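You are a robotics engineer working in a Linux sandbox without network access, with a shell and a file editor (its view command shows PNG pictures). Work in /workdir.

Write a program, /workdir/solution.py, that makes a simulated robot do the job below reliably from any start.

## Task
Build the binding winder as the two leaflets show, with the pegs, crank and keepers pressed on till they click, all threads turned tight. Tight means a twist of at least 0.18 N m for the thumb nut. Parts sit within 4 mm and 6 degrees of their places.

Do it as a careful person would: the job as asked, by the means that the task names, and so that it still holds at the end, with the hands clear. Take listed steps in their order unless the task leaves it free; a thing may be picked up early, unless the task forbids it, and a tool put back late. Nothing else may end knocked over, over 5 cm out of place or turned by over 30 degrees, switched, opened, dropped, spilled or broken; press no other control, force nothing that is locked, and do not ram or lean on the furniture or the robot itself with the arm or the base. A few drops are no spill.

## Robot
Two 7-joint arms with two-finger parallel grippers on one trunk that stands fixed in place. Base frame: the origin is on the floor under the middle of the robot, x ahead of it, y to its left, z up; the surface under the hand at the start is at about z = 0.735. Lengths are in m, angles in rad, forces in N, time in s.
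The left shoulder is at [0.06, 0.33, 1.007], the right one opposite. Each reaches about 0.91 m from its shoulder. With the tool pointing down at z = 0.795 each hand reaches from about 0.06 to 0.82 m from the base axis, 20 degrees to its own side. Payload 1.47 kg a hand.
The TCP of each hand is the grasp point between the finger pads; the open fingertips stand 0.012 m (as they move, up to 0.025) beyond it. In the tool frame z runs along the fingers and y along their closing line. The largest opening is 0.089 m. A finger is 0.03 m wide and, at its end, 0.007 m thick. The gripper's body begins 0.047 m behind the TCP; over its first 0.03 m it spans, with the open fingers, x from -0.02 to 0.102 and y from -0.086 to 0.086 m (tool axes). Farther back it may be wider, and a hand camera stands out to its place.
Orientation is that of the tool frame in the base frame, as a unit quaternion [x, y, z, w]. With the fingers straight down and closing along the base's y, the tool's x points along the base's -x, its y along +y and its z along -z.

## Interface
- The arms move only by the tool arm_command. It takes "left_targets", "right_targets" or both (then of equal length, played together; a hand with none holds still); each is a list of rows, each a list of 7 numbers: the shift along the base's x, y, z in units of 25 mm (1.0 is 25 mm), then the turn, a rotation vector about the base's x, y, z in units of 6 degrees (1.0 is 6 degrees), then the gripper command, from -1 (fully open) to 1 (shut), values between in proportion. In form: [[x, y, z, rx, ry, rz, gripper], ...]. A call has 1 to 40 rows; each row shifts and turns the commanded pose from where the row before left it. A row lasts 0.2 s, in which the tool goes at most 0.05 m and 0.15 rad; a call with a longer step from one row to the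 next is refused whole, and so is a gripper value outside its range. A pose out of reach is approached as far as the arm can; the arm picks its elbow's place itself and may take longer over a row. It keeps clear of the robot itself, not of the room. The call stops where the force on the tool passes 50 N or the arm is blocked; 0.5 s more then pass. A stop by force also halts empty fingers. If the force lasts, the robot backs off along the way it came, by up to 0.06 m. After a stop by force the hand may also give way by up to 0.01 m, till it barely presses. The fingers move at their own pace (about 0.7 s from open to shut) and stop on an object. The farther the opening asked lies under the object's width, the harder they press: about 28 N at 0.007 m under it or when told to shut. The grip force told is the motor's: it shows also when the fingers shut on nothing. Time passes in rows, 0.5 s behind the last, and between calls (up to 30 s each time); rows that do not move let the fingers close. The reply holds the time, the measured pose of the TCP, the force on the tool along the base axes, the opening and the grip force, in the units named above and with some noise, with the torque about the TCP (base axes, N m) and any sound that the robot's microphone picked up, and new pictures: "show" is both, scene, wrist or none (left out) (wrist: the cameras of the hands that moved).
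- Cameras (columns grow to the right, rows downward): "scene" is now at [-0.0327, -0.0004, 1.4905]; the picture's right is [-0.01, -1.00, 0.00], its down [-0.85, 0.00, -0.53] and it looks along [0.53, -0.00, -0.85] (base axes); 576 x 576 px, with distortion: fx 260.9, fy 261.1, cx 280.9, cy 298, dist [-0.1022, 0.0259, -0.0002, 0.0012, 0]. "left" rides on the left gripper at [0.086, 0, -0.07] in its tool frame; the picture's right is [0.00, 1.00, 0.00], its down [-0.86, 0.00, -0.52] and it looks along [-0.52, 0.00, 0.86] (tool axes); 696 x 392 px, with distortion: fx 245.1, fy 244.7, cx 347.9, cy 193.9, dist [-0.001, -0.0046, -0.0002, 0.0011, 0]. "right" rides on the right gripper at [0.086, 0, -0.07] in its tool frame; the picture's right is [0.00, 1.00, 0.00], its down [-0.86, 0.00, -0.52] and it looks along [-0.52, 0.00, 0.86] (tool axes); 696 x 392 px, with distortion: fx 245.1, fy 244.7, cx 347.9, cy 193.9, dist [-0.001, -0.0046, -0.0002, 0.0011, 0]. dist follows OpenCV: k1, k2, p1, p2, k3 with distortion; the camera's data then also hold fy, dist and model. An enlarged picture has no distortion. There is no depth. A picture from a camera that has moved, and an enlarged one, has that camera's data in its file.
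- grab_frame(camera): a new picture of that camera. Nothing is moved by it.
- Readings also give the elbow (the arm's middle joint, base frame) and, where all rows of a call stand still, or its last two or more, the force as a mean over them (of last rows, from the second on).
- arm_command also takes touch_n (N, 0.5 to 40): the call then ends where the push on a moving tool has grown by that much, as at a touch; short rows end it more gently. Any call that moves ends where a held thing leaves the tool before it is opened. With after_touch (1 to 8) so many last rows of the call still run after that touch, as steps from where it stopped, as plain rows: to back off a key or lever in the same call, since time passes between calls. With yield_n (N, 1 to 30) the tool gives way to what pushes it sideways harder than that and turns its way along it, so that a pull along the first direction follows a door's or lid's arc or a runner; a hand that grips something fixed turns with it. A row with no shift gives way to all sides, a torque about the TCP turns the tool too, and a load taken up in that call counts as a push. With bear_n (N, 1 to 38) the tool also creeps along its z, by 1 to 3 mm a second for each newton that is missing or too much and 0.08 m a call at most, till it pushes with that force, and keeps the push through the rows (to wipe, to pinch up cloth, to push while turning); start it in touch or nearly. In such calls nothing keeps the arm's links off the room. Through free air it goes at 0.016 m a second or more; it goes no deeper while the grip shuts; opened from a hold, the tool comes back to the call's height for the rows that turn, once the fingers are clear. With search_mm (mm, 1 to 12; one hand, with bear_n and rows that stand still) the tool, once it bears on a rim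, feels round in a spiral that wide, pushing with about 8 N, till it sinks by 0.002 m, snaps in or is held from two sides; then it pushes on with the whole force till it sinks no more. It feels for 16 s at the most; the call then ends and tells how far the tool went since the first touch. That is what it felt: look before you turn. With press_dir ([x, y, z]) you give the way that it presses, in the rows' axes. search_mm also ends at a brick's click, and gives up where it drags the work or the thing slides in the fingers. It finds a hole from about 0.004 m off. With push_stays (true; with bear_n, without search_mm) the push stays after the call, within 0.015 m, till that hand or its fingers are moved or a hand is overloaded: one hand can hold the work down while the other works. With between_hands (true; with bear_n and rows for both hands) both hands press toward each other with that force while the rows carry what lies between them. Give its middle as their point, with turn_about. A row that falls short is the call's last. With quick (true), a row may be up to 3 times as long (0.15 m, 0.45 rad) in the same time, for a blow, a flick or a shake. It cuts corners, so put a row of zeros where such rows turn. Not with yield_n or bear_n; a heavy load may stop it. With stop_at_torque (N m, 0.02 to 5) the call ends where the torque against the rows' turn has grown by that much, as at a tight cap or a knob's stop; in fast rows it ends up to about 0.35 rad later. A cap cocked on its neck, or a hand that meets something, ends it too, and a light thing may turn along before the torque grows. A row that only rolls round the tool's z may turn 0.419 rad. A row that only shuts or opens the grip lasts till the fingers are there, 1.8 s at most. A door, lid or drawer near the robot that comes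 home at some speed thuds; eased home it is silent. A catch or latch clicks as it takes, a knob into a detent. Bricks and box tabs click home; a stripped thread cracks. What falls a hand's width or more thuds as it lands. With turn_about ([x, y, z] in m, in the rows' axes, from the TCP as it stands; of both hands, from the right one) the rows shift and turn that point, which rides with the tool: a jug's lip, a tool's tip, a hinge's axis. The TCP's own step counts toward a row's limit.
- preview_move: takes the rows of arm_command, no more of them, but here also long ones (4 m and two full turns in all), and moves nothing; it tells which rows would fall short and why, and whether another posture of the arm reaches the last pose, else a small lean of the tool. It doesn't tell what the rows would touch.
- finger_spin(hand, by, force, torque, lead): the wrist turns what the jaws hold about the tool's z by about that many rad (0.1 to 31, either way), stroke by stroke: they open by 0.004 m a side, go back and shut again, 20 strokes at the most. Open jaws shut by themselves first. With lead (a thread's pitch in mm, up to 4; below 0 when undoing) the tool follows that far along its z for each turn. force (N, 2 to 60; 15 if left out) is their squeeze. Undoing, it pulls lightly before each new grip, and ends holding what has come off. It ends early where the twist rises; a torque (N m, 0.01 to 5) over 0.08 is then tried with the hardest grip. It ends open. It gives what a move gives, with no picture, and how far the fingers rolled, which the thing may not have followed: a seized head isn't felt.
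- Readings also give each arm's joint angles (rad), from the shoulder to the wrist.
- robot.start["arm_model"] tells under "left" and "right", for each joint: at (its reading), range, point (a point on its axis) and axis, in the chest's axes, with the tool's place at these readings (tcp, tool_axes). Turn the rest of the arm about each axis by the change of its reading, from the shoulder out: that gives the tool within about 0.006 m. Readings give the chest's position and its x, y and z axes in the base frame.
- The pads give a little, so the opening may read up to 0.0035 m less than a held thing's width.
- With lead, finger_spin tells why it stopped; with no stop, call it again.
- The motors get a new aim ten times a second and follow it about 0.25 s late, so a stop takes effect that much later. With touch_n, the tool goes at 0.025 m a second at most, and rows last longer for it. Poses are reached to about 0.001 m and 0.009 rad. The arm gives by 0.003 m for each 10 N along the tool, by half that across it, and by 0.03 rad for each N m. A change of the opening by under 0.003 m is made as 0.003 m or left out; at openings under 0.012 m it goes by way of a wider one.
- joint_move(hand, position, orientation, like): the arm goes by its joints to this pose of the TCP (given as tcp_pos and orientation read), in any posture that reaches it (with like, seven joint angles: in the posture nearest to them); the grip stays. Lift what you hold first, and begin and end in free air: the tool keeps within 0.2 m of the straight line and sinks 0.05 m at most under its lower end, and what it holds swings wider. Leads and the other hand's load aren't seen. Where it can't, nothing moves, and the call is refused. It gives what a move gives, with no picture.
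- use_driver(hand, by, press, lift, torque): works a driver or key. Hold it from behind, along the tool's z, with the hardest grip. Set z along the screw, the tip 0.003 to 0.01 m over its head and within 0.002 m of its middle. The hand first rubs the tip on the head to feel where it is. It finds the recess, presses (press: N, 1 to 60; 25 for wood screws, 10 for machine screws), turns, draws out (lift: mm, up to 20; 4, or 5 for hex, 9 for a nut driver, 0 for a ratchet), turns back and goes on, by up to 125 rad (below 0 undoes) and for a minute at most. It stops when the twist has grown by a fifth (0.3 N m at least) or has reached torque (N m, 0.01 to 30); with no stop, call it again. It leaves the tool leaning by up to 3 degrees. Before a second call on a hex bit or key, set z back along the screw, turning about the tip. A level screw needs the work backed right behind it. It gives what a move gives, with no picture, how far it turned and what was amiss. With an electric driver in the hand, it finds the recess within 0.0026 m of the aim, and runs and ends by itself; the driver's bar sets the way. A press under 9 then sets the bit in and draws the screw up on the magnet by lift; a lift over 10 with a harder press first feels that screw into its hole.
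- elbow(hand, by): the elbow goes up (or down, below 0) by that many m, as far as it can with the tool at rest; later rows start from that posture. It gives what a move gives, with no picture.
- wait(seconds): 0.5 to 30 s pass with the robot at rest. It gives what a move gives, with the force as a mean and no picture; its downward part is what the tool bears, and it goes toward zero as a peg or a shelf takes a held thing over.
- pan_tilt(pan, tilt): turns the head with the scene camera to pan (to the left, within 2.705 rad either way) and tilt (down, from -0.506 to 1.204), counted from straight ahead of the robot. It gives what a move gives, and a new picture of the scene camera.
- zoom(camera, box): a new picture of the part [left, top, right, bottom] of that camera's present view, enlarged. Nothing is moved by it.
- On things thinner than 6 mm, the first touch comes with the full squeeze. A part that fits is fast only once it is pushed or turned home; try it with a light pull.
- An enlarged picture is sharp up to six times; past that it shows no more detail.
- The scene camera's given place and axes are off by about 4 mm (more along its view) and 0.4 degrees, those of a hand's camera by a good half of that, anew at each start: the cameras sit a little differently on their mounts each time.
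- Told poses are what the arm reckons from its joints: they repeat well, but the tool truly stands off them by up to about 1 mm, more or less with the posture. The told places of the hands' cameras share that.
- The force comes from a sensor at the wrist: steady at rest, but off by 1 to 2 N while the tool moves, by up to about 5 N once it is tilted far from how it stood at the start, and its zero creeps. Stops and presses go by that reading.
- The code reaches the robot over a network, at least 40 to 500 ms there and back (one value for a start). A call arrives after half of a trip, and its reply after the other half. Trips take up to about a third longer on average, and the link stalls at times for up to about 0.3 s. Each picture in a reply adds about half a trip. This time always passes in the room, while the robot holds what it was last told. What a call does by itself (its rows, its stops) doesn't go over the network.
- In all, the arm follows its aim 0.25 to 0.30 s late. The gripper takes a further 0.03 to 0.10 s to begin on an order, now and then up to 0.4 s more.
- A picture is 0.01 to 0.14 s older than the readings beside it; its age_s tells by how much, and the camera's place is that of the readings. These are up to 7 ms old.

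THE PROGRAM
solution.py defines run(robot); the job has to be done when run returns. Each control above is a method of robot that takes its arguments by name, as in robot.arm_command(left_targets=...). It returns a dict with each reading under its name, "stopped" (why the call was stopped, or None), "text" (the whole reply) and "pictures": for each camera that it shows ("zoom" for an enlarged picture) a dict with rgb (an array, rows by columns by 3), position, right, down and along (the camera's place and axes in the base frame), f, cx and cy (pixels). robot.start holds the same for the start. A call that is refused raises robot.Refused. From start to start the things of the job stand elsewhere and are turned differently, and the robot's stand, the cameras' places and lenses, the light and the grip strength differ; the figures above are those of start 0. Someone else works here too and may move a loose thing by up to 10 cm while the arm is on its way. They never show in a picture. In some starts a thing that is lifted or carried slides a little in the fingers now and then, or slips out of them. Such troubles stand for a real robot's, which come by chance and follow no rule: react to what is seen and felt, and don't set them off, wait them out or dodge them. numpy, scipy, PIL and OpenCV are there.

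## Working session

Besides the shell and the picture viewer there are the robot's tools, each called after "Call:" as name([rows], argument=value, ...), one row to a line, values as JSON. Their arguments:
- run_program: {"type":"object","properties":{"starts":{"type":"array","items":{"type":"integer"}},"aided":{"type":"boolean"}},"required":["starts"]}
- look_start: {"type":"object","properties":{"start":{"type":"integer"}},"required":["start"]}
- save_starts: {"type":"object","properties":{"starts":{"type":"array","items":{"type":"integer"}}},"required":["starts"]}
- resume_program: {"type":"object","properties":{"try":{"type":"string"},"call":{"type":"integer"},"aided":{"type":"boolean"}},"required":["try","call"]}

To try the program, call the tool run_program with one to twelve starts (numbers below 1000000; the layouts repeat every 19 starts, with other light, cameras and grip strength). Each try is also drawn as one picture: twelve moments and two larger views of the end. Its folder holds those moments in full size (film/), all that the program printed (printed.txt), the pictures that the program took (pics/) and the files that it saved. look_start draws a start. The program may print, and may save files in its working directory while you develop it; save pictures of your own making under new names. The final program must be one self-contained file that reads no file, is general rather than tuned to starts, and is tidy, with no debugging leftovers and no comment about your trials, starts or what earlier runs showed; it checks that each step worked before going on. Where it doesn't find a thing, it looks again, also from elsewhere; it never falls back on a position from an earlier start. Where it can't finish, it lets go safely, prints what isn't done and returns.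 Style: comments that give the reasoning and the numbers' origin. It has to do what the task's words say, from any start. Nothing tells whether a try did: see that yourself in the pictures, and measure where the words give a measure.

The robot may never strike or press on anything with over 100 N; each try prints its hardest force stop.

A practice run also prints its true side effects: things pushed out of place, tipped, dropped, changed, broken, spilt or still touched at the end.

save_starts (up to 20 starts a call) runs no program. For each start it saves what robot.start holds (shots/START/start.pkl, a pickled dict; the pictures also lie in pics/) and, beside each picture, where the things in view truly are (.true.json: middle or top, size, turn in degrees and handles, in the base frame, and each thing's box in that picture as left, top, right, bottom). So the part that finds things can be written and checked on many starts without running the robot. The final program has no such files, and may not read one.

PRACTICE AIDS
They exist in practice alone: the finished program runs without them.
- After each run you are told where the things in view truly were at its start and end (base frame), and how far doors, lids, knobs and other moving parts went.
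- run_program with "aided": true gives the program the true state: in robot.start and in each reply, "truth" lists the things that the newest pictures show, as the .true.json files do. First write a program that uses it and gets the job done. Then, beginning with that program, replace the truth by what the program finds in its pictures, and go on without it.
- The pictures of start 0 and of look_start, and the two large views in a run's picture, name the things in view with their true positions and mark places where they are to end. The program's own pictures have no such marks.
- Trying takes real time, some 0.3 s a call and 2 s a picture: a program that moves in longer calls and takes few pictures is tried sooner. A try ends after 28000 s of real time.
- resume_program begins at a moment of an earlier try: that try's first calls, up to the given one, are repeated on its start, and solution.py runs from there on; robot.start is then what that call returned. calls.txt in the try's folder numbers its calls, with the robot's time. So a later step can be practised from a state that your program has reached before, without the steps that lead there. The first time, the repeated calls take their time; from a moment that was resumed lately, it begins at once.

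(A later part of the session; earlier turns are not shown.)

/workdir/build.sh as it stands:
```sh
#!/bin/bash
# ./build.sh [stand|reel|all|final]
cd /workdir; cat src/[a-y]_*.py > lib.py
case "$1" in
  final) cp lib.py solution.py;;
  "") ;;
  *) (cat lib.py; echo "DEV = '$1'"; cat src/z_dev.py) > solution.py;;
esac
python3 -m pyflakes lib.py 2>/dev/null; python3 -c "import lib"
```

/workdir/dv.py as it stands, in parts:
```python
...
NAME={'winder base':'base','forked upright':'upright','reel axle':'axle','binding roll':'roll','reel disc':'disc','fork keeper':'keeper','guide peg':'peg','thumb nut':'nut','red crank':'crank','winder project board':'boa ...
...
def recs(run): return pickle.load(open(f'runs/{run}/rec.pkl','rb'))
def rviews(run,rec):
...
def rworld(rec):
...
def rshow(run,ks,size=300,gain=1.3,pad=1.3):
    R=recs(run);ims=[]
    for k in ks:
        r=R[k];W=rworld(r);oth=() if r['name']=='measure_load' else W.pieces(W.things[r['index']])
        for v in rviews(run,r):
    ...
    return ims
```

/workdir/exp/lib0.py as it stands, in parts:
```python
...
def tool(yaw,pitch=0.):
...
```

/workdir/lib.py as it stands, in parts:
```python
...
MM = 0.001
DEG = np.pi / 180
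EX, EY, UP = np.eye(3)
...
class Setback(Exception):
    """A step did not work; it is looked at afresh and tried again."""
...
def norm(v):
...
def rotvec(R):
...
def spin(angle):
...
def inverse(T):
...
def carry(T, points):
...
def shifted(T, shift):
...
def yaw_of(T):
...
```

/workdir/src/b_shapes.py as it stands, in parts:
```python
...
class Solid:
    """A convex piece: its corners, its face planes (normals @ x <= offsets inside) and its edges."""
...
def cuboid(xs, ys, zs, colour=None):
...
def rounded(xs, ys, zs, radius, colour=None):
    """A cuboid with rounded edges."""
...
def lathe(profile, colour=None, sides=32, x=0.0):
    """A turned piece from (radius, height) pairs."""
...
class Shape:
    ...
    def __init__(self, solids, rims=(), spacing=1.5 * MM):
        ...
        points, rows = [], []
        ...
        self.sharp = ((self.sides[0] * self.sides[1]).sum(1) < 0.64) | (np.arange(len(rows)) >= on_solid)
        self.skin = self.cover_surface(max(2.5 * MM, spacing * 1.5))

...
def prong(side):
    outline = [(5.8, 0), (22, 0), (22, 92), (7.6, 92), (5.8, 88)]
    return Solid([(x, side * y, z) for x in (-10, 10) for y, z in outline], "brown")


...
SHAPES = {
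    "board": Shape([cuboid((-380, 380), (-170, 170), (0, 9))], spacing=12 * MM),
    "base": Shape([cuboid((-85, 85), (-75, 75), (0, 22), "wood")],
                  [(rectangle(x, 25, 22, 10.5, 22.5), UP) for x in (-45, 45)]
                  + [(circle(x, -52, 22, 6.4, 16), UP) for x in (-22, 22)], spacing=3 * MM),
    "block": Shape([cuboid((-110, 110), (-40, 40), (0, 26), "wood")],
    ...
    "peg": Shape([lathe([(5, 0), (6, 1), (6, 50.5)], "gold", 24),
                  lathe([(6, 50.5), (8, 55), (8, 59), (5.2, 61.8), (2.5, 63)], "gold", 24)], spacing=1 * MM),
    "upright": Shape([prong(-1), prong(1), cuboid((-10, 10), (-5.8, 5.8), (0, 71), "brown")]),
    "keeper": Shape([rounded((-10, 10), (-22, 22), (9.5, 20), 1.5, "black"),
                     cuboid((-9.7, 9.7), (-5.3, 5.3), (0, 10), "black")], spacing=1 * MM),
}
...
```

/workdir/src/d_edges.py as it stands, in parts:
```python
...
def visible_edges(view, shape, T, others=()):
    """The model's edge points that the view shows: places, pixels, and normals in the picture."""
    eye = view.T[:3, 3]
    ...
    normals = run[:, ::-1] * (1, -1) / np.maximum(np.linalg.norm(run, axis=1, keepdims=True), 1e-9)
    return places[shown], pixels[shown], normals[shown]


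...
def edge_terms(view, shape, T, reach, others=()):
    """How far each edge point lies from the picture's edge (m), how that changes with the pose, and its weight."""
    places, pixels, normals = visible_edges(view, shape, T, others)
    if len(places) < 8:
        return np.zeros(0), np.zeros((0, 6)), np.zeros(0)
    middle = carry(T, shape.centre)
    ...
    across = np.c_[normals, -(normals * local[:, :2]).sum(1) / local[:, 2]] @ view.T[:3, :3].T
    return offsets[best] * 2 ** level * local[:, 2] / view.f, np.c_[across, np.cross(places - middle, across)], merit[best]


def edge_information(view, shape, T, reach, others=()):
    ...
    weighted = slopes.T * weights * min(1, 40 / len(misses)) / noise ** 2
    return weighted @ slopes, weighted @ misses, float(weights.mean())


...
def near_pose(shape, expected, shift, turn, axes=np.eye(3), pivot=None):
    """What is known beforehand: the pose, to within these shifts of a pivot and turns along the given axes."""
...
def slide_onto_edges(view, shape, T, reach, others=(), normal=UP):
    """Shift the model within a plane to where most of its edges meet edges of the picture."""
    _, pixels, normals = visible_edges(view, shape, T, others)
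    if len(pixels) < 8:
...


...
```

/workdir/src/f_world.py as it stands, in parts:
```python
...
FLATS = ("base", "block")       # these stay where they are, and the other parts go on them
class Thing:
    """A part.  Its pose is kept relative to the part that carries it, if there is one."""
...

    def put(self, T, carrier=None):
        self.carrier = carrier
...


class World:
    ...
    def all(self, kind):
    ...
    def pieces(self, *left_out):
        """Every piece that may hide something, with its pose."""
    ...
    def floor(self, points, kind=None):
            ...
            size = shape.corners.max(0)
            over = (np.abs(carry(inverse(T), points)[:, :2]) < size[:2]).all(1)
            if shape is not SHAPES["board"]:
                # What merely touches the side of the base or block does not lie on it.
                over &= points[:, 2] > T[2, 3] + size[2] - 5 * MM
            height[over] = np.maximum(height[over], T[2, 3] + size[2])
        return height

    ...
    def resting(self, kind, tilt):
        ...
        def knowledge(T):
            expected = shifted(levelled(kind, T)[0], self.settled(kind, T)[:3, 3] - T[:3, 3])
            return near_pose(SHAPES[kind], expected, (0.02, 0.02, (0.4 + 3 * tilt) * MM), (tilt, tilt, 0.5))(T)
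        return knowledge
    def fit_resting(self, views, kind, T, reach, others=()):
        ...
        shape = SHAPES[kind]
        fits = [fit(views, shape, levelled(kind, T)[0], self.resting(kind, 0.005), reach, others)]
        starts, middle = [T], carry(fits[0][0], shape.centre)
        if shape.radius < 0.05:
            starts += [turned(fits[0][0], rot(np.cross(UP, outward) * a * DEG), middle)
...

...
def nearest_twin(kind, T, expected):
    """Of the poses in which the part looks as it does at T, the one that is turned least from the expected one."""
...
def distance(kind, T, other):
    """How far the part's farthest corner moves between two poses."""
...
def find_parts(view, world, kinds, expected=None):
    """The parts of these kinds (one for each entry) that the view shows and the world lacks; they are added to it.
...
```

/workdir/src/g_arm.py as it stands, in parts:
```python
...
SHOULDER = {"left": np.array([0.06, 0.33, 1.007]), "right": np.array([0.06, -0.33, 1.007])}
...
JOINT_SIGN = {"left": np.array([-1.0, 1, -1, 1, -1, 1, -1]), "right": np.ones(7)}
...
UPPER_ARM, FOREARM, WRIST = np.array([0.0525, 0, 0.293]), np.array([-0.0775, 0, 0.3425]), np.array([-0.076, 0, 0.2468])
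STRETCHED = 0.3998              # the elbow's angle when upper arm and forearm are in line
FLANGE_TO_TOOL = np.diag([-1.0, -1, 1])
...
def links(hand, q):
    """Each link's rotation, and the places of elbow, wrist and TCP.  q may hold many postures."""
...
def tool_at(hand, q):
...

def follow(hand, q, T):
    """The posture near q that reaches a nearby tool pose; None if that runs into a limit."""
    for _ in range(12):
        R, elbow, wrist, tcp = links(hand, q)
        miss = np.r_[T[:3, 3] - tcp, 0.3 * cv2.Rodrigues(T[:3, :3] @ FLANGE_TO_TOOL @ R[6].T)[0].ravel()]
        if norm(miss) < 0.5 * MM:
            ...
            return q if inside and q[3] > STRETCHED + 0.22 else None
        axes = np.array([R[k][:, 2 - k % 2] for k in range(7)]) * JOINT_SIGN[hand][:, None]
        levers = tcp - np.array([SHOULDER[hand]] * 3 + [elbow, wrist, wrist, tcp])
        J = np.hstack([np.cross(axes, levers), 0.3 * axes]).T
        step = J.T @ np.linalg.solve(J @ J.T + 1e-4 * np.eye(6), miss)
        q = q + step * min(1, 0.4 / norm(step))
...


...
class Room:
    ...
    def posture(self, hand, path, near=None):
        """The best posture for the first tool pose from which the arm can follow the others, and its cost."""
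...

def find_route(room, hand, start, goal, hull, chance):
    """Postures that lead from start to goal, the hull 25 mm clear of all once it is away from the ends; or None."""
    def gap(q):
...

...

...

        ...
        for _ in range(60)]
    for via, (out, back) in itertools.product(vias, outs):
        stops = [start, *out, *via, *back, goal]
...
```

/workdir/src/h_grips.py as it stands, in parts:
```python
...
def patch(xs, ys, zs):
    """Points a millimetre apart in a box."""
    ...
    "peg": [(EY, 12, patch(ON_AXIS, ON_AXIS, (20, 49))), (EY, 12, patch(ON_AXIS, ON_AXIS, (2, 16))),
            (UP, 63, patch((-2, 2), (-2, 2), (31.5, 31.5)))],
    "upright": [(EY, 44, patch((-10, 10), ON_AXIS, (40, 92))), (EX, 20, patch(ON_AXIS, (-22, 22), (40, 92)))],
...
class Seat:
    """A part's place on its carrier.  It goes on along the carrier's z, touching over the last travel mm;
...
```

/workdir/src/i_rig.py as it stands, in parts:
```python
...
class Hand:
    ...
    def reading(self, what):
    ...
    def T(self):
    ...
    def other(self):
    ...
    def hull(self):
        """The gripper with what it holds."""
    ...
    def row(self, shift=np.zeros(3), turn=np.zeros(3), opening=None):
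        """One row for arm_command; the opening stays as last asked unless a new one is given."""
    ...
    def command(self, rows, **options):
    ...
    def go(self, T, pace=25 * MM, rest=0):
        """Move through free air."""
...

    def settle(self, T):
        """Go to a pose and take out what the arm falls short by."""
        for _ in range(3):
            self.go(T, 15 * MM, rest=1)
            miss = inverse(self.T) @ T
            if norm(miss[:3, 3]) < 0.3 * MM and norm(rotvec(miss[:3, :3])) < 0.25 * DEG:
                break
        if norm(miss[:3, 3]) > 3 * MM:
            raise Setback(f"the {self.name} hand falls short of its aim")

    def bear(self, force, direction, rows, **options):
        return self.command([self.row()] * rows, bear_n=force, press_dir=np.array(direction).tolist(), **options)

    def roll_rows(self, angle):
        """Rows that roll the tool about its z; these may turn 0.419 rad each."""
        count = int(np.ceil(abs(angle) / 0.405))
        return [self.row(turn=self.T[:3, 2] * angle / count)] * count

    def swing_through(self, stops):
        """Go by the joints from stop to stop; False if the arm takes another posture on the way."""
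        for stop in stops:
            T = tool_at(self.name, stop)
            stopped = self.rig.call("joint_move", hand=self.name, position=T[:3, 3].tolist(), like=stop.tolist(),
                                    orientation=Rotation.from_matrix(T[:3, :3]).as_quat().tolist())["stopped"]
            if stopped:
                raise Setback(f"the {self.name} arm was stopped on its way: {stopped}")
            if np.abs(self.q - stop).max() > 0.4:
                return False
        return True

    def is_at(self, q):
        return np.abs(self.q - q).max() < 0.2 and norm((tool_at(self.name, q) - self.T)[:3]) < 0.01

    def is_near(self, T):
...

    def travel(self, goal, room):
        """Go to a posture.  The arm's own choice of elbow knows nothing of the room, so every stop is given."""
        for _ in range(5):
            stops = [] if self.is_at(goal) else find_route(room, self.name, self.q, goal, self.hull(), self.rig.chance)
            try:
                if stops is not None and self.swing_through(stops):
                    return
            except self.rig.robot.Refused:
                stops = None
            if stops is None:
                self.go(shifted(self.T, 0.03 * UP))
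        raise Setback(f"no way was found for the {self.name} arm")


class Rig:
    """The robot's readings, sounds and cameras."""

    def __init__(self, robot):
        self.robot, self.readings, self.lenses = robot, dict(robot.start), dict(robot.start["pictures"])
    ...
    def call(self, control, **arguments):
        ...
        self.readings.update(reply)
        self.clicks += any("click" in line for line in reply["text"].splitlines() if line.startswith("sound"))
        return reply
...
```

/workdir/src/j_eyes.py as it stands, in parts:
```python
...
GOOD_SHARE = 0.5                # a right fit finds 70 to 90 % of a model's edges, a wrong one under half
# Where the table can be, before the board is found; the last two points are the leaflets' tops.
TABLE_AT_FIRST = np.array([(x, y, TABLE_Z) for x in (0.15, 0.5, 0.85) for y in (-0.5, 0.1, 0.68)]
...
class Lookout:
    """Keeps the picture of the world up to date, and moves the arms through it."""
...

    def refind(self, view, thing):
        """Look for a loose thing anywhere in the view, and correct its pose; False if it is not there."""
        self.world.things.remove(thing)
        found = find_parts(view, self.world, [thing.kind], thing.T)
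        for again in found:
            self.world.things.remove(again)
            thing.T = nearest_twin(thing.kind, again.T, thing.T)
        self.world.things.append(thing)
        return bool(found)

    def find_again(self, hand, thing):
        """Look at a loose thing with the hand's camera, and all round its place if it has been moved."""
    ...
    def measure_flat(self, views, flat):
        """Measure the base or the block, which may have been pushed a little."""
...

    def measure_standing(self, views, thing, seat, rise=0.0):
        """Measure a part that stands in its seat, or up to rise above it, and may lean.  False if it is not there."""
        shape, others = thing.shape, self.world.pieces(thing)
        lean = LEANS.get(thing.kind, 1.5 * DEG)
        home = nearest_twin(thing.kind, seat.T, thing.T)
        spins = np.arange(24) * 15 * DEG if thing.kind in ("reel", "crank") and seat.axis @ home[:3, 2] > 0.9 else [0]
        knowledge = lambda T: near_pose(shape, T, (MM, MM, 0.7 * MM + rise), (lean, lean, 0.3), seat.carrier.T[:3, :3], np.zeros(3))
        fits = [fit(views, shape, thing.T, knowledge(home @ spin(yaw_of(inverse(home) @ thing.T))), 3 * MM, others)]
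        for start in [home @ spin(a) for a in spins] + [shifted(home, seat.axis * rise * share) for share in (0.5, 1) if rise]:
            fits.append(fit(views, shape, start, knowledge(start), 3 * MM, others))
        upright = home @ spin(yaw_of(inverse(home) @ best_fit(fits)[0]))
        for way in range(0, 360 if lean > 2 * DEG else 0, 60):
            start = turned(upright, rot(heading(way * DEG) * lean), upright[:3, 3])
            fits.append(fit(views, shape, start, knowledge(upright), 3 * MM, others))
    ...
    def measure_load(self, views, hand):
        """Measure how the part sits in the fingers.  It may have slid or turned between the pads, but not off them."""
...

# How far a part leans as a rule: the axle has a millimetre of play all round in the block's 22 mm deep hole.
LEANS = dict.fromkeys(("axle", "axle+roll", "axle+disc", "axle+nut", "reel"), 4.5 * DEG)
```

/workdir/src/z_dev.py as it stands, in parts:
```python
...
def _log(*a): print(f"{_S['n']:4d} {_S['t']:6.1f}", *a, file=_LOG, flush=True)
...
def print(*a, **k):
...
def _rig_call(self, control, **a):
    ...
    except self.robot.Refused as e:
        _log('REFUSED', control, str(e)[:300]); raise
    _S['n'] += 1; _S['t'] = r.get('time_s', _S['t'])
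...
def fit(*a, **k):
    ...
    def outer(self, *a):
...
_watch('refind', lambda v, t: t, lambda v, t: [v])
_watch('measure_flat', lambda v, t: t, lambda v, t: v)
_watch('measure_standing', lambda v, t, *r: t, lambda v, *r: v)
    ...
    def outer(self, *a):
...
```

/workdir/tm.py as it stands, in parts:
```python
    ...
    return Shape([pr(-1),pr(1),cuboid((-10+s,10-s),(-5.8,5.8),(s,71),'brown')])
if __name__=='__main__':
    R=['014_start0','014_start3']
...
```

View /workdir/v/a.png

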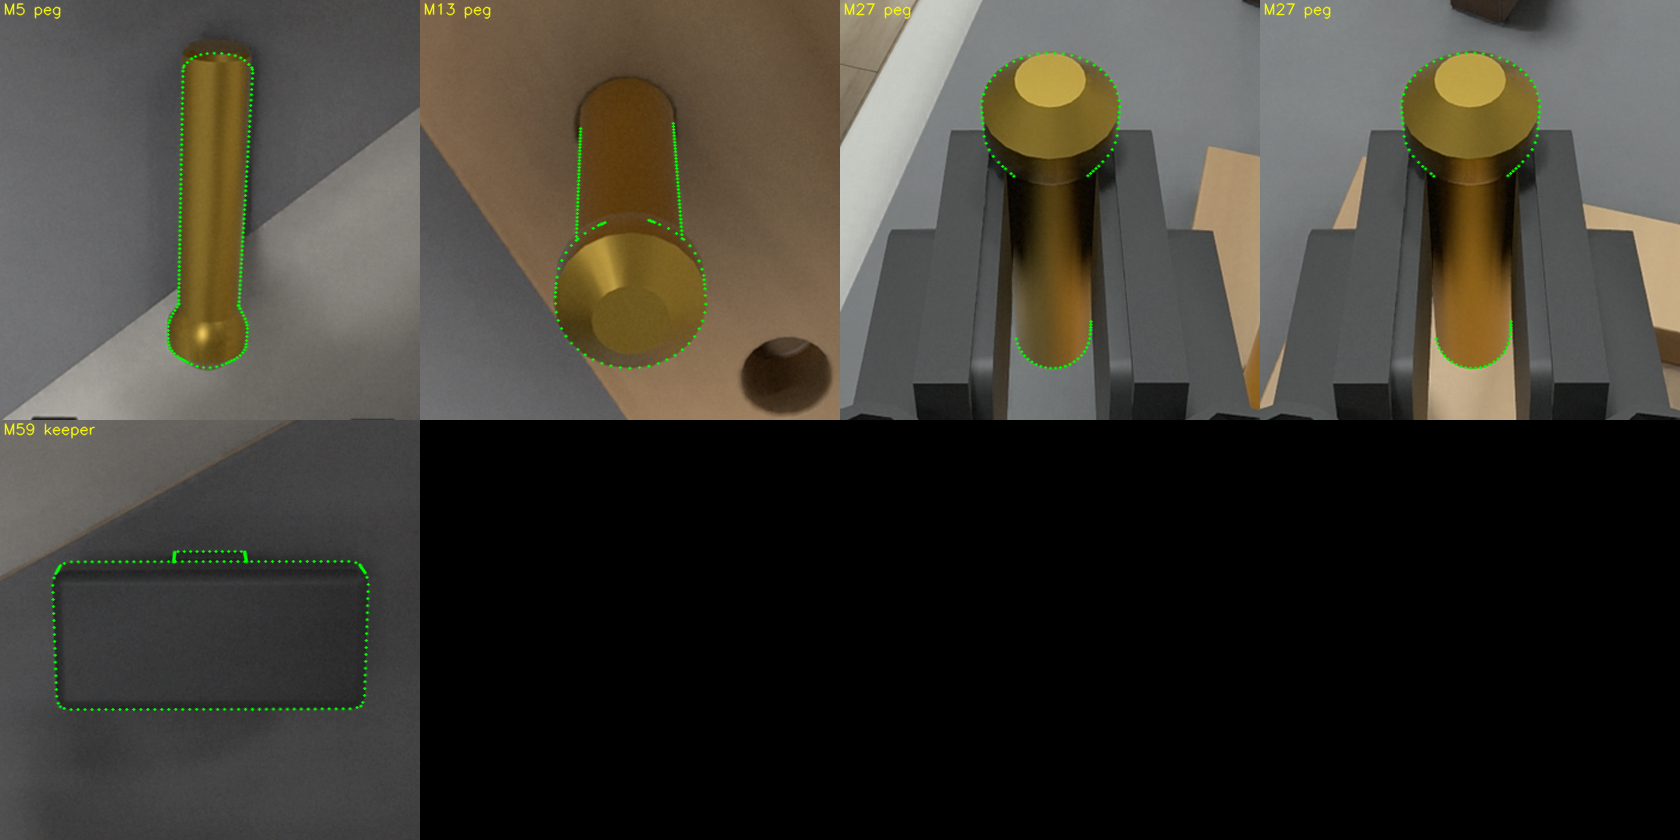

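```bash
cd /workdir; cat > solution.py <<'E'
import numpy as np
from scipy.spatial.transform import Rotation
np.set_printoptions(precision=1,suppress=True,linewidth=200)
def run(robot):
    C=np.zeros(3)
    def cmd(d,n=1,rows=1):
        nonlocal C
        C=C+d;r=robot.arm_command(left_targets=[[*(np.array(d)/25/rows),0,0,0,1]]*rows+[[0,0,0,0,0,0,1]]*n)
        return np.array(r['left_tcp_pos'])*1000-C,Rotation.from_quat(r['left_orientation'])
    P0,R0=cmd([0,0,60],3,4)
    def show(name,L): print(name,' '.join(str(p-P0).replace(' ',',').replace(',,',',').replace('[,','[') for p,_ in L),'deg',np.array([np.degrees((R*R0.inv()).magnitude()) for _,R in L]))
    show('hold',[cmd([0,0,0]) for _ in range(5)])
    show('+x',[cmd([.4,0,0]) for _ in range(6)])
    show('-x',[cmd([-.4,0,0]) for _ in range(6)])
    show('down',[cmd([0,0,-40],1,3)]+[cmd([0,0,0]) for _ in range(4)])
    show('up',[cmd([0,0,40],1,3)]+[cmd([0,0,0]) for _ in range(4)])
    show('side',[cmd([40,0,0],1,3)]+[cmd([0,0,0]) for _ in range(4)])
    show('slow',[cmd([0,0,-2],1) for _ in range(6)])
E
```

```text
(no output)
```

Call:
resume_program(try="014_start0", call=105, aided=true)

```text
start 0: the program ran to its end; ended at 211 s after 39 calls; force stops 0; side effects: none; picture: runs/017_start0/film.png
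truly, at the start (base frame, m): winder base middle [0.428, -0.008, 0.755], turned -89.0 degrees; forked upright middle [0.433, 0.302, 0.79], turned 48.0 degrees; forked upright middle [0.366, 0.176, 0.79], turned 169.0 degrees; reel axle middle [0.588, -0.231, 0.811], turned -82.0 degrees; binding roll middle [0.31, -0.2, 0.76], turned 142.0 degrees; reel disc middle [0.375, -0.38, 0.75], turned 143.0 degrees; fork keeper middle [0.56, 0.011, 0.754], turned -176.0 degrees; guide peg middle [0.596, 0.158, 0.75], turned -131.0 degrees; fork keeper middle [0.283, 0.298, 0.754], turned -27.0 degrees; guide peg middle [0.464, -0.333, 0.751], turned -25.0 degrees; thumb nut middle [0.477, 0.435, 0.741], turned -158.0 degrees; red crank middle [0.527, 0.196, 0.753], turned -135.0 degrees; winder project board middle [0.438, -0.008, 0.739], turned -89.0 degrees; spindle rest block middle [0.517, -0.246, 0.757], turned -89.0 degrees; leaflet middle [0.767, 0.128, 0.868], turned -84.0 degrees; reel leaflet middle [0.791, -0.398, 0.855], turned -91.0 degrees
truly, at the end (base frame, m): winder base middle [0.428, -0.008, 0.755], turned -89.0 degrees; forked upright middle [0.433, 0.302, 0.79], turned 48.0 degrees; forked upright middle [0.366, 0.176, 0.79], turned 169.0 degrees; reel axle middle [0.588, -0.231, 0.811], turned -82.0 degrees; binding roll middle [0.31, -0.2, 0.76], turned 142.0 degrees; reel disc middle [0.375, -0.38, 0.75], turned 143.0 degrees; fork keeper middle [0.56, 0.011, 0.754], turned -176.0 degrees; guide peg middle [0.376, 0.013, 0.787], turned 96.0 degrees; fork keeper middle [0.283, 0.298, 0.754], turned -27.0 degrees; guide peg middle [0.464, -0.333, 0.751], turned -25.0 degrees; thumb nut middle [0.477, 0.435, 0.741], turned -158.0 degrees;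 red crank middle [0.527, 0.196, 0.753], turned -135.0 degrees; winder project board middle [0.438, -0.008, 0.739], turned -89.0 degrees; spindle rest block middle [0.517, -0.246, 0.757], turned -89.0 degrees; leaflet middle [0.767, 0.128, 0.868], turned -84.0 degrees
hold [-0.1,0.,-0.1] [0.,,0.,-0.1] [0.,,0.,-0.1] [0.,,0.,-0.1] [0.,,0.,-0.1] deg [0. 0. 0. 0. 0.]
+x [-0.4,0.,-0.1] [0.4,0.1,0.1] [-0.1,0.1,0.1] [-0.5,0.1,0.1] [0.4,0.1,-0.1] [0.,,0.1,-0.1] deg [0. 0. 0. 0. 0. 0.]
-x [0.4,0.1,-0.1] [0.8,0.1,-0.1] [-0.2,-0.1,0.,] [0.3,-0.1,0.,] [-0.5,-0.1,0.2] [0.,0.,0.2] deg [0. 0. 0. 0. 0. 0.]
down [0.1,0.3,0.2] [0.1,0.3,0.4] [0.1,0.3,0.4] [0.1,0.3,0.4] [0.1,0.3,0.4] deg [0. 0. 0. 0. 0.]
up [0.,-0.1,-0.2] [-0.1,-0.1,-0.1] [-0.1,-0.1,-0.1] [-0.1,-0.1,-0.1] [-0.1,-0.1,-0.1] deg [0.2 0.  0.  0.  0. ]
side [0.1,0.2,-0.2] [-0.2,0.1,-0.1] [-0.1,0.1,-0.1] [-0.1,0.1,-0.1] [-0.1,0.1,-0.1] deg [0. 0. 0. 0. 0.]
slow [-0.4,0.2,0.,] [-0.3,-0.1,0.,] [0.1,-0.2,-0.1] [-0.2,-0.3,-0.2] [0.,-0.1,-0.1] [-0.2,-0.4,-0.1] deg [0. 0. 0. 0. 0. 0.]
```

```bash
cd /workdir
cat > ed.py <<'E'
def sub(p,*pairs):
    p='/workdir/src/'+p;s=open(p).read()
    for a,b in zip(pairs[::2],pairs[1::2]):
        assert s.count(a)==1,(p,s.count(a),a[:80])
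        s=s.replace(a,b)
    open(p,'w').write(s)
def between(p,a,b,new):
    """replace from the start of a up to (not including) b"""
    p='/workdir/src/'+p;s=open(p).read();assert s.count(a)==1,(s.count(a),a);i=s.index(a);j=s.index(b,i+1) if b else len(s);open(p,'w').write(s[:i]+new+s[j:])
E
python3 - <<'E'
from ed import *
sub('b_shapes.py',
'''    outline = [(5.8, 0), (22, 0), (22, 92), (7.6, 92), (5.8, 88)]
    return Solid([(x, side * y, z) for x in (-10, 10) for y, z in outline], "brown")''',
'''    """Half of an upright, 20 x 44 x 92 mm; its rounded edges make it look 0.3 mm smaller all round."""
    outline = [(5.8, 0), (21.7, 0), (21.7, 91.7), (7.9, 91.7), (5.8, 88)]
    return Solid([(x, side * y, z) for x in (-9.7, 9.7) for y, z in outline], "brown")''',
'cuboid((-10, 10), (-5.8, 5.8), (0, 71), "brown")','cuboid((-9.7, 9.7), (-5.8, 5.8), (0, 71), "brown")',
'lathe([(6, 50.5), (8, 55), (8, 59), (5.2, 61.8), (2.5, 63)], "gold", 24)','lathe([(6, 50.5), (8, 55), (8, 59), (3.9, 63)], "gold", 24)',
'''rounded((-10, 10), (-22, 22), (9.5, 20), 1.5, "black"),
                     cuboid((-9.7, 9.7), (-5.3, 5.3), (0, 10), "black")''','''rounded((-9.85, 9.85), (-21.85, 21.85), (9, 19.85), 1.5, "black"),
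                     cuboid((-9.5, 9.5), (-5.3, 5.3), (0, 10), "black")''',
'''        self.skin = self.cover''','''        self.outward = (self.sides[0] + self.sides[1]) / 2 * (np.arange(len(rows)) < on_solid)[:, None]
        self.skin = self.cover''')
sub('d_edges.py',
'''places, pixels, and normals in the picture."""''','''places, pixels, normals in the picture and outward directions."""''',
'    return places[shown], pixels[shown], normals[shown]\n','    return places[shown], pixels[shown], normals[shown], shape.outward[index[shown]] @ T[:3, :3].T\n',
'''    """How far each edge point lies from the picture's edge (m), how that changes with the pose, and its weight."""
    places, pixels, normals = visible''','''    """How far each edge point lies from the picture's edge (m), how that changes with pose and girth, and its weight."""
    places, pixels, normals, outward = visible''',
'np.zeros((0, 6)), np.zeros(0)','np.zeros((0, 7)), np.zeros(0)',
'''    return offsets[best] * 2 ** level * local[:, 2] / view.f, np.c_[across, np.cross(places - middle, across)], merit[best]''',
'''    slopes = np.c_[across, np.cross(places - middle, across), (across * outward).sum(1)]
    return offsets[best] * 2 ** level * local[:, 2] / view.f, slopes, merit[best]''',
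'''    return weighted @ slopes, weighted @ misses, float(weights.mean())''',
'''    matrix, pull = weighted @ slopes, weighted @ misses
    # Blur and rounded edges make a part look some 0.2 mm thinner or thicker, which must not pass for distance.
    girth = matrix[:6, 6] / (matrix[6, 6] + 1 / (0.2 * MM) ** 2)
    return matrix[:6, :6] - np.outer(girth, matrix[6, :6]), pull[:6] - girth * pull[6], float(weights.mean())''',
'    _, pixels, normals = visible_edges(view, shape, T, others)','    _, pixels, normals, _ = visible_edges(view, shape, T, others)')
sub('f_world.py',
'''            over = (np.abs(carry(inverse(T), points)[:, :2]) < size[:2]).all(1)
            if shape is not SHAPES["board"]:
                # What merely touches the side of the base or block does not lie on it.
                over &= points[:, 2] > T[2, 3] + size[2] - 5 * MM
            height[over] = np.maximum(height[over], T[2, 3] + size[2])''',
'''            top = T[2, 3] + size[2]
            # What stands beside a thing and seems to reach into it by a few millimetres does not lie on it.
            beside = points[:, 2].min() < top - 6 * MM
            over = (np.abs(carry(inverse(T), points)[:, :2]) < size[:2] - 3 * MM * beside).all(1)
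            if shape is not SHAPES["board"]:
                over &= points[:, 2] > top - 5 * MM
            height[over] = np.maximum(height[over], top)''',
'(0.02, 0.02, (0.4 + 3 * tilt) * MM)','(0.02, 0.02, (0.25 + tilt) * MM)',
'''        starts, middle = [T], carry(fits[0][0], shape.centre)
''','''        starts, middle = [] if kind in FLATS else [T], carry(fits[0][0], shape.centre)
''',
'''    def put(self, T, carrier=None):''','''    def rides_on(self, other):
        return self.carrier is other or (isinstance(self.carrier, Thing) and self.carrier.rides_on(other))

    def put(self, T, carrier=None):''')
between('j_eyes.py','    def refind(','    def find_again','''    def refind(self, view, thing):
        """Look for a loose thing anywhere in the view, and correct its pose; False if it is not there."""
        everything = self.world.things
        self.world.things = [other for other in everything if other is not thing and not other.rides_on(thing)]
        found = find_parts(view, self.world, [thing.kind], thing.T)
        self.world.things = everything
        for again in found:
            thing.T = nearest_twin(thing.kind, again.T, thing.T)
        return bool(found)

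''')
between('j_eyes.py','    def measure_standing(','        fits = [fit(views','''    def measure_standing(self, views, thing, seat, rise=0.0):
        """Measure a part that stands in its seat, or up to rise above it, and may lean.  False if it is not there."""
        shape, others = thing.shape, self.world.pieces(thing)
        lean = LEANS.get(thing.kind, 1.5 * DEG)
        home = nearest_twin(thing.kind, seat.T, thing.T)
        keyed = thing.kind in ("upright", "keeper")
        spins = np.arange(24) * 15 * DEG if thing.kind in ("reel", "crank") and seat.axis @ home[:3, 2] > 0.9 else [0]

        def knowledge(T):
            return near_pose(shape, T, (0.6 * MM, 0.6 * MM, 0.4 * MM + rise), (lean, lean, DEG if keyed else 0.3),
                             seat.carrier.T[:3, :3], np.zeros(3))

''')
sub('j_eyes.py','fits = [fit(views, shape, thing.T, knowledge(home @ spin(yaw_of(inverse(home) @ thing.T))), 3 * MM, others)]',
 'fits = [fit(views, shape, thing.T, knowledge(home @ spin(0 if keyed else yaw_of(inverse(home) @ thing.T))), 3 * MM, others)]',
'''

# How far a part leans as a rule: the axle has a millimetre of play all round in the block's 22 mm deep hole.
LEANS = dict.fromkeys(("axle", "axle+roll", "axle+disc", "axle+nut", "reel"), 4.5 * DEG)
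''','',
'''# Where the table can be,''','''# How far a part leans as a rule: the axle has a millimetre of play all round in the block's 22 mm deep hole.
LEANS = {"upright": 0.6 * DEG, **dict.fromkeys(("axle", "axle+roll", "axle+disc", "axle+nut", "reel"), 4.5 * DEG)}
# Where the table can be,''')
sub('h_grips.py','(UP, 63, patch((-2, 2), (-2, 2), (31.5, 31.5)))','(UP, 63, patch((-1, 1), (-1, 1), (31.5, 31.5)))')
sub('g_arm.py','''def follow(hand, q, T):
    """The posture near q that reaches a nearby tool pose; None if that runs into a limit."""
    for _ in range(12):
        R, elbow, wrist, tcp = links(hand, q)
''','''def jacobian(hand, q):
    """The tool's shift and turn for each joint's turn."""
    R, elbow, wrist, tcp = links(hand, q)
    axes = np.array([R[k][:, 2 - k % 2] for k in range(7)]) * JOINT_SIGN[hand][:, None]
    levers = tcp - np.array([SHOULDER[hand]] * 3 + [elbow, wrist, wrist, tcp])
    return np.hstack([np.cross(axes, levers), axes]).T


def give(hand, q, force):
    """The shift and turn by which the arm yields to a force: in its joints, and as the task says in its tool."""
    J, R = jacobian(hand, q), tool_at(hand, q)[:3, :3]
    in_tool = R @ (np.array([0.15, 0.15, 0.3]) * MM * (force @ R))
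    return J / JOINT_STIFFNESS @ J[:3].T @ force + np.r_[in_tool, 0, 0, 0]


def follow(hand, q, T):
    """The posture near q that reaches a nearby tool pose; None if that runs into a limit."""
    for _ in range(12):
        R, _, _, tcp = links(hand, q)
''','''        axes = np.array([R[k][:, 2 - k % 2] for k in range(7)]) * JOINT_SIGN[hand][:, None]
        levers = tcp - np.array([SHOULDER[hand]] * 3 + [elbow, wrist, wrist, tcp])
        J = np.hstack([np.cross(axes, levers), 0.3 * axes]).T
''','''        J = jacobian(hand, q) * np.repeat([1, 0.3], 3)[:, None]
''',
'''STRETCHED = 0.3998 ''','''JOINT_STIFFNESS = np.array([1500, 1500, 1000, 1000, 1000, 800, 800])    # N m/rad, from the tool's drift under a push
STRETCHED = 0.3998 ''',
'''def find_route(room, hand, start, goal, hull, chance):
    """Postures that lead from start to goal, the hull 25 mm clear of all once it is away from the ends; or None."""''',
'''def find_route(room, hand, start, goal, hull, chance, detour=False):
    """Postures that lead from start to goal, the hull 25 mm clear of all once it is away from the ends; or None."""''',
'''    for via, (out, back) in itertools.product(vias, outs):''','''    for via, (out, back) in itertools.product(vias[3:] if detour else vias, outs):''')
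between('i_rig.py','    def settle(','    def roll_rows','''    def settle(self, T):
        """Go to a pose and take out what the arm falls short by."""
        self.go(T, 15 * MM, rest=1)
        for _ in range(3):
            now = self.T
            shift, turn = T[:3, 3] - now[:3, 3], rotvec(T[:3, :3] @ now[:3, :3].T)
            if norm(shift) < 0.45 * MM and norm(turn) < 0.3 * DEG:
                return
            if norm(shift) > 0.01:
                break
            # The arm moves in steps of about 0.7 mm, so a small miss made up in full would only change its sign.
            share = 1 if norm(shift) > 1.5 * MM else 0.6
            self.command([self.row(shift * share, turn * share), self.row()])
        if norm((self.T - T)[:3, 3]) > 3 * MM:
            raise Setback(f"the {self.name} hand falls short of its aim")

    def bear(self, force, direction, rows, **options):
        return self.command([self.row()] * rows, bear_n=force, press_dir=np.array(direction).tolist(), **options)

    def push(self, direction, point, zero, limit):
        """One step of a push that grows to the limit, with the TCP kept on the line through the point.

        Left to itself the arm drifts outward by 0.25 mm for each newton, which tips and jams what it pushes.
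        Returns the push as felt; zero is the force reading in free air.
        """
        felt = self.reading("force") - zero
        step = give(self.name, self.q, direction * np.clip(limit + felt @ direction, -4, 4))
        aside = 0.7 * (point - self.T[:3, 3]) + 0.15 * MM * felt
        aside -= direction * (aside @ direction)
        self.command([self.row(step[:3] + aside, step[3:])] + [self.row()] * 2)
        return -(self.reading("force") - zero) @ direction

''')
between('i_rig.py','    def travel(','class Rig','''    def travel(self, goal, room):
        """Go to a posture.  The arm's own choice of elbow knows nothing of the room, so every stop is given."""
        refused = False
        for _ in range(7):
            if self.is_at(goal):
                return
            stops = find_route(room, self.name, self.q, goal, self.hull(), self.rig.chance, refused)
            try:
                if stops is None:
                    self.go(shifted(self.T, 0.03 * UP))
                elif self.swing_through(stops):
                    return
            except self.rig.robot.Refused:
                refused = True
        raise Setback(f"no way was found for the {self.name} arm")


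''')
sub('i_rig.py','''any("click" in line for line in reply["text"].splitlines() if line.startswith("sound"))''',
'''any("snap" in line or "click" in line for line in reply["text"].splitlines() if line.startswith("heard"))''')
sub('z_dev.py',"_log('REFUSED', control, str(e)[:300]); raise","_S['n'] += 1; _log('REFUSED', control, str(e)[:300], self.readings.get(a.get('hand', '') + '_joint angles'), [round(x, 3) for x in a.get('like', [])]); raise")
E
./build.sh; grep -n "visible_edges" src/*.py dv.py | grep -v "def "; python3 - <<'E'
import re
s=open('/workdir/tm.py').read()
s=s[:s.index("if __name__")]
open('/workdir/tm.py','w').write(s)
E
cat > rp.py <<'E'
from dv import *
import types
# rp.py RUN... : replay measurement records with the present code, print error against truth
TN={v:k for k,v in NAME.items()}
def replay(run,r):
    W=rworld(r);L=Lookout.__new__(Lookout);L.world=W;t=W.things[r['index']];V=rviews(run,r)
    for o,(_,_,c) in zip(W.things,r['world']['things']):
        if c and o is not t and r['name']=='refind' and t.kind in FLATS and norm((o.middle-t.middle)[:2])<.09: o.put(o.T,t)
    try:
        if r['name']=='refind': ok=L.refind(V[0],t)
        elif r['name']=='measure_flat': ok=L.measure_flat(V,t)
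        elif r['name']=='measure_load':
            H=types.SimpleNamespace(T=r['before']@inverse(r['offset']),width=r['width'],load=t);t.put(t.T,H);ok=L.measure_load(V,H)
        else:
            c=Thing('base',r['seat'][1]);S=r['seat'][0]
            if run.startswith('014') and t.kind!='keeper': S=shifted(S,UP*2*MM)
            ok=L.measure_standing(V,t,Seat(t.kind,c,inverse(c.T)@S,0),*r['seat'][2])
    except Setback as e: ok=False
    return t,ok
def err(r,kind,T):
    L=[x for x in r['truth'] or [] if x['name']==TN.get(kind.split('+')[0].replace('reel','axle'))]
    m=carry(T,SHAPES[kind].centre if kind in TN else (0,0,.067))
    return min([(m-x['centre'])*1000 for x in L],key=norm) if L else None
if __name__=='__main__':
    G={};kinds=[a[1:] for a in sys.argv[1:] if a[0]=='+']
    for run in [a for a in sys.argv[1:] if a[0] not in '-+']:
        for k,r in enumerate(recs(run)):
            if r['name']=='plan' or r['n']<31 or (kinds and r['kind'] not in kinds): continue
            t,ok=replay(run,r);old=err(r,r['kind'],r['after'] if r['name']!='measure_load' else r['before']@inverse(r['offset'])@r['after']);new=err(r,r['kind'],t.T)
            if new is None: continue
            if ok is False or norm(new)>2.5 or '-v' in sys.argv: print(run,k,r['name'],r['kind'],ok,old,new)
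            if ok is not False and norm(old)<6: G.setdefault((r['name'],r['kind']),[]).append(np.r_[old,new])
    for k,v in sorted(G.items()): v=np.array(v);print(k,len(v),'rms old',np.sqrt((v[:,:3]**2).mean(0)),'new',np.sqrt((v[:,3:]**2).mean(0)),'mean z',v[:,5].mean().round(1))
E
OMP_NUM_THREADS=1 python3 rp.py 014_start0 014_start3
```

```text
src/d_edges.py:46:    places, pixels, normals, outward = visible_edges(view, shape, T, others)
src/d_edges.py:100:    _, pixels, normals, _ = visible_edges(view, shape, T, others)
src/f_world.py:259:        length = len(visible_edges(self.view, shape, T)[0]) * shape.spacing
dv.py:17:        for p in visible_edges(view,*it)[1]:
014_start0 13 measure_standing peg True [-0.39 -1.2  -1.8 ] [0.48 0.33 2.58]
014_start0 31 measure_standing peg True [-0.59 -0.33  1.43] [-1.01 -0.32  2.35]
014_start0 32 measure_standing peg True [ 0.88  0.   -3.86] [-1.23  0.13  2.24]
014_start0 35 measure_load upright None [-2.59  0.86 -2.4 ] [ -3.28   0.67 -14.47]
014_start0 40 measure_flat base False [ 27.1  -14.93   0.08] [ 27.1  -14.93   0.08]
014_start0 47 measure_flat base False [ 9.7  11.49  0.16] [ 9.7  11.49  0.16]
014_start0 52 measure_standing upright True [ 3.47  0.83 -5.2 ] [ 2.09  0.67 -2.49]
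014_start0 66 measure_standing keeper True [0.67 0.84 0.05] [ 2.4   2.79 -3.63]
014_start3 8 measure_standing peg True [-0.92 -0.83 -1.1 ] [-4.08 -1.38  1.64]
014_start3 10 measure_standing peg True [-0.7  -0.7   1.12] [-1.22 -0.71  2.23]
014_start3 11 measure_standing peg True [ 0.95 -0.06  1.39] [-0.07 -0.02  3.4 ]
014_start3 24 measure_flat base False [-8.52 -8.74 20.31] [-8.52 -8.74 20.31]
014_start3 30 measure_flat base False [-8.45 -8.75 20.24] [-8.45 -8.75 20.24]
014_start3 35 measure_standing peg True [-1.2  -0.81  0.1 ] [-0.98  1.25  2.26]
014_start3 37 measure_standing peg True [-0.67 -0.6   1.68] [-0.23 -0.35  2.6 ]
014_start3 38 measure_standing peg True [-0.88 -0.19  1.73] [-0.06  0.36  3.28]
014_start3 57 measure_standing keeper False [ 0.01  0.63 -0.69] [ 1.28  3.2  -1.32]
014_start3 58 measure_standing keeper False [ 0.19  0.65 -0.69] [0.01 0.63 0.31]
014_start3 67 measure_standing keeper True [-0.5   0.21 -0.25] [-2.66  1.09 -3.82]
014_start3 68 measure_standing keeper True [-1.24 -0.07 -0.71] [-3.4   0.18 -4.53]
('measure_flat', 'base') 21 rms old [0.48 0.52 0.41] new [0.49 0.56 0.27] mean z -0.0
('measure_load', 'keeper') 4 rms old [1.18 0.72 0.9 ] new [0.58 0.56 0.68] mean z -0.1
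('measure_load', 'peg') 10 rms old [1.05 0.8  1.06] new [0.7  0.65 0.95] mean z 0.0
('measure_load', 'upright') 8 rms old [2.02 1.82 1.89] new [1.64 1.08 5.16] mean z -2.4
('measure_standing', 'keeper') 10 rms old [0.68 0.68 0.81] new [1.61 1.21 2.24] mean z -1.4
('measure_standing', 'peg') 12 rms old [0.74 0.78 1.69] new [1.35 0.86 2.29] mean z 2.1
('measure_standing', 'upright') 11 rms old [1.37 1.18 2.44] new [0.76 0.51 0.93] mean z -0.5
('refind', 'base') 5 rms old [0.24 0.57 0.17] new [0.39 0.56 0.15] mean z 0.1
('refind', 'keeper') 4 rms old [0.69 0.29 1.22] new [0.4  0.23 0.07] mean z -0.0
('refind', 'peg') 12 rms old [0.76 0.99 0.83] new [0.29 0.44 0.37] mean z 0.3
('refind', 'upright') 5 rms old [1.1  1.89 3.14] new [0.5  0.7  0.16] mean z -0.1
```

```bash
cd /workdir; cat > t12.py <<'E'
from dv import *
import lib,rp
_f=lib.fit
for run in('014_start0','014_start3'):
  for k,r in enumerate(recs(run)):
    if r['name']=='measure_load':
        F=[]
        def fit(*a,**k): x=_f(*a,**k);F.append(x);return x
        lib.fit=fit;t,ok=rp.replay(run,r);b=max(F[1:],key=lambda f:f[1]);sh=SHAPES[r['kind']]
        print(run,k,r['kind'],'tight %.2f'%F[0][1],(carry(F[0][0],sh.centre)-carry(r['offset'],sh.centre))*1000,'slid %.2f'%b[1],(carry(b[0],sh.centre)-carry(r['offset'],sh.centre))*1000,rotvec(b[0][:3,:3]@r['offset'][:3,:3].T)/DEG)
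E
OMP_NUM_THREADS=1 python3 t12.py | grep -v keeper
```

```text
014_start0 6 peg tight 0.89 [-0.37 -0.87 -0.67] slid 0.90 [-0.54 -0.88 -0.43] [ 0.98 -6.1   0.38]
014_start0 9 peg tight 0.85 [-0.32 -0.06 -0.48] slid 0.85 [-0.06 -0.05 -0.81] [ 0.04  0.38 -0.1 ]
014_start0 19 peg tight 0.86 [-0.16  0.26 -0.23] slid 0.87 [ 1.54  0.19 -1.64] [-0.39  1.21  0.58]
014_start0 24 peg tight 0.84 [-0.34  0.05 -0.04] slid 0.85 [-0.34  0.07 -0.07] [0.56 3.65 0.99]
014_start0 27 peg tight 0.83 [-0.19 -0.23 -0.79] slid 0.84 [ 0.39 -0.21 -1.49] [ 0.3   0.73 -0.02]
014_start0 35 upright tight 0.66 [ 0.6  -0.55 -2.79] slid 0.70 [-0.81 -0.31 10.29] [ 0.13 -4.71  0.11]
014_start0 39 upright tight 0.69 [ 0.73 -0.04 -1.16] slid 0.70 [ 0.89 -0.06 -1.35] [-0.02 -0.25  0.13]
014_start0 43 upright tight 0.72 [ 0.46 -0.24 -0.6 ] slid 0.74 [ 0.56 -0.3  -0.74] [0.15 0.05 0.91]
014_start0 46 upright tight 0.65 [ 0.53 -0.29 -2.48] slid 0.79 [ 0.75 -0.8  -2.76] [ 0.83 -0.32  0.63]
014_start0 50 upright tight 0.74 [ 0.62  0.32 -0.79] slid 0.72 [ 0.7   0.3  -0.87] [-0.36 -0.02 -0.35]
014_start0 55 upright tight 0.73 [ 1.1  -0.62 -3.17] slid 0.75 [ 1.34 -0.63 -3.43] [ 0.12 -0.54  0.34]
014_start3 6 peg tight 0.85 [ 0.22 -0.03 -0.49] slid 0.87 [ 1.09 -0.02 -1.49] [0.68 0.8  0.29]
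014_start3 14 peg tight 0.74 [-0.11 -0.05 -0.31] slid 0.74 [-0.04 -0.09 -0.39] [-0.33  1.03 -0.39]
014_start3 23 peg tight 0.83 [ 0.29 -0.25 -0.51] slid 0.83 [ 0.89 -0.22 -1.21] [ 0.39  0.21 -0.22]
014_start3 29 peg tight 0.81 [0.42 0.08 0.36] slid 0.81 [0.37 0.08 0.41] [ 0.49  1.88 -0.4 ]
014_start3 33 peg tight 0.77 [0.83 0.01 0.29] slid 0.67 [-7.44 -0.16 10.69] [-0.04 -2.51 -0.07]
014_start3 41 upright tight 0.80 [0.1  0.1  0.03] slid 0.80 [0.1  0.09 0.02] [ 0.44  0.15 -0.01]
014_start3 46 upright tight 0.71 [-0.32  0.29  1.54] slid 0.71 [-0.45  0.25  1.71] [ 0.3  -0.14  0.48]
```

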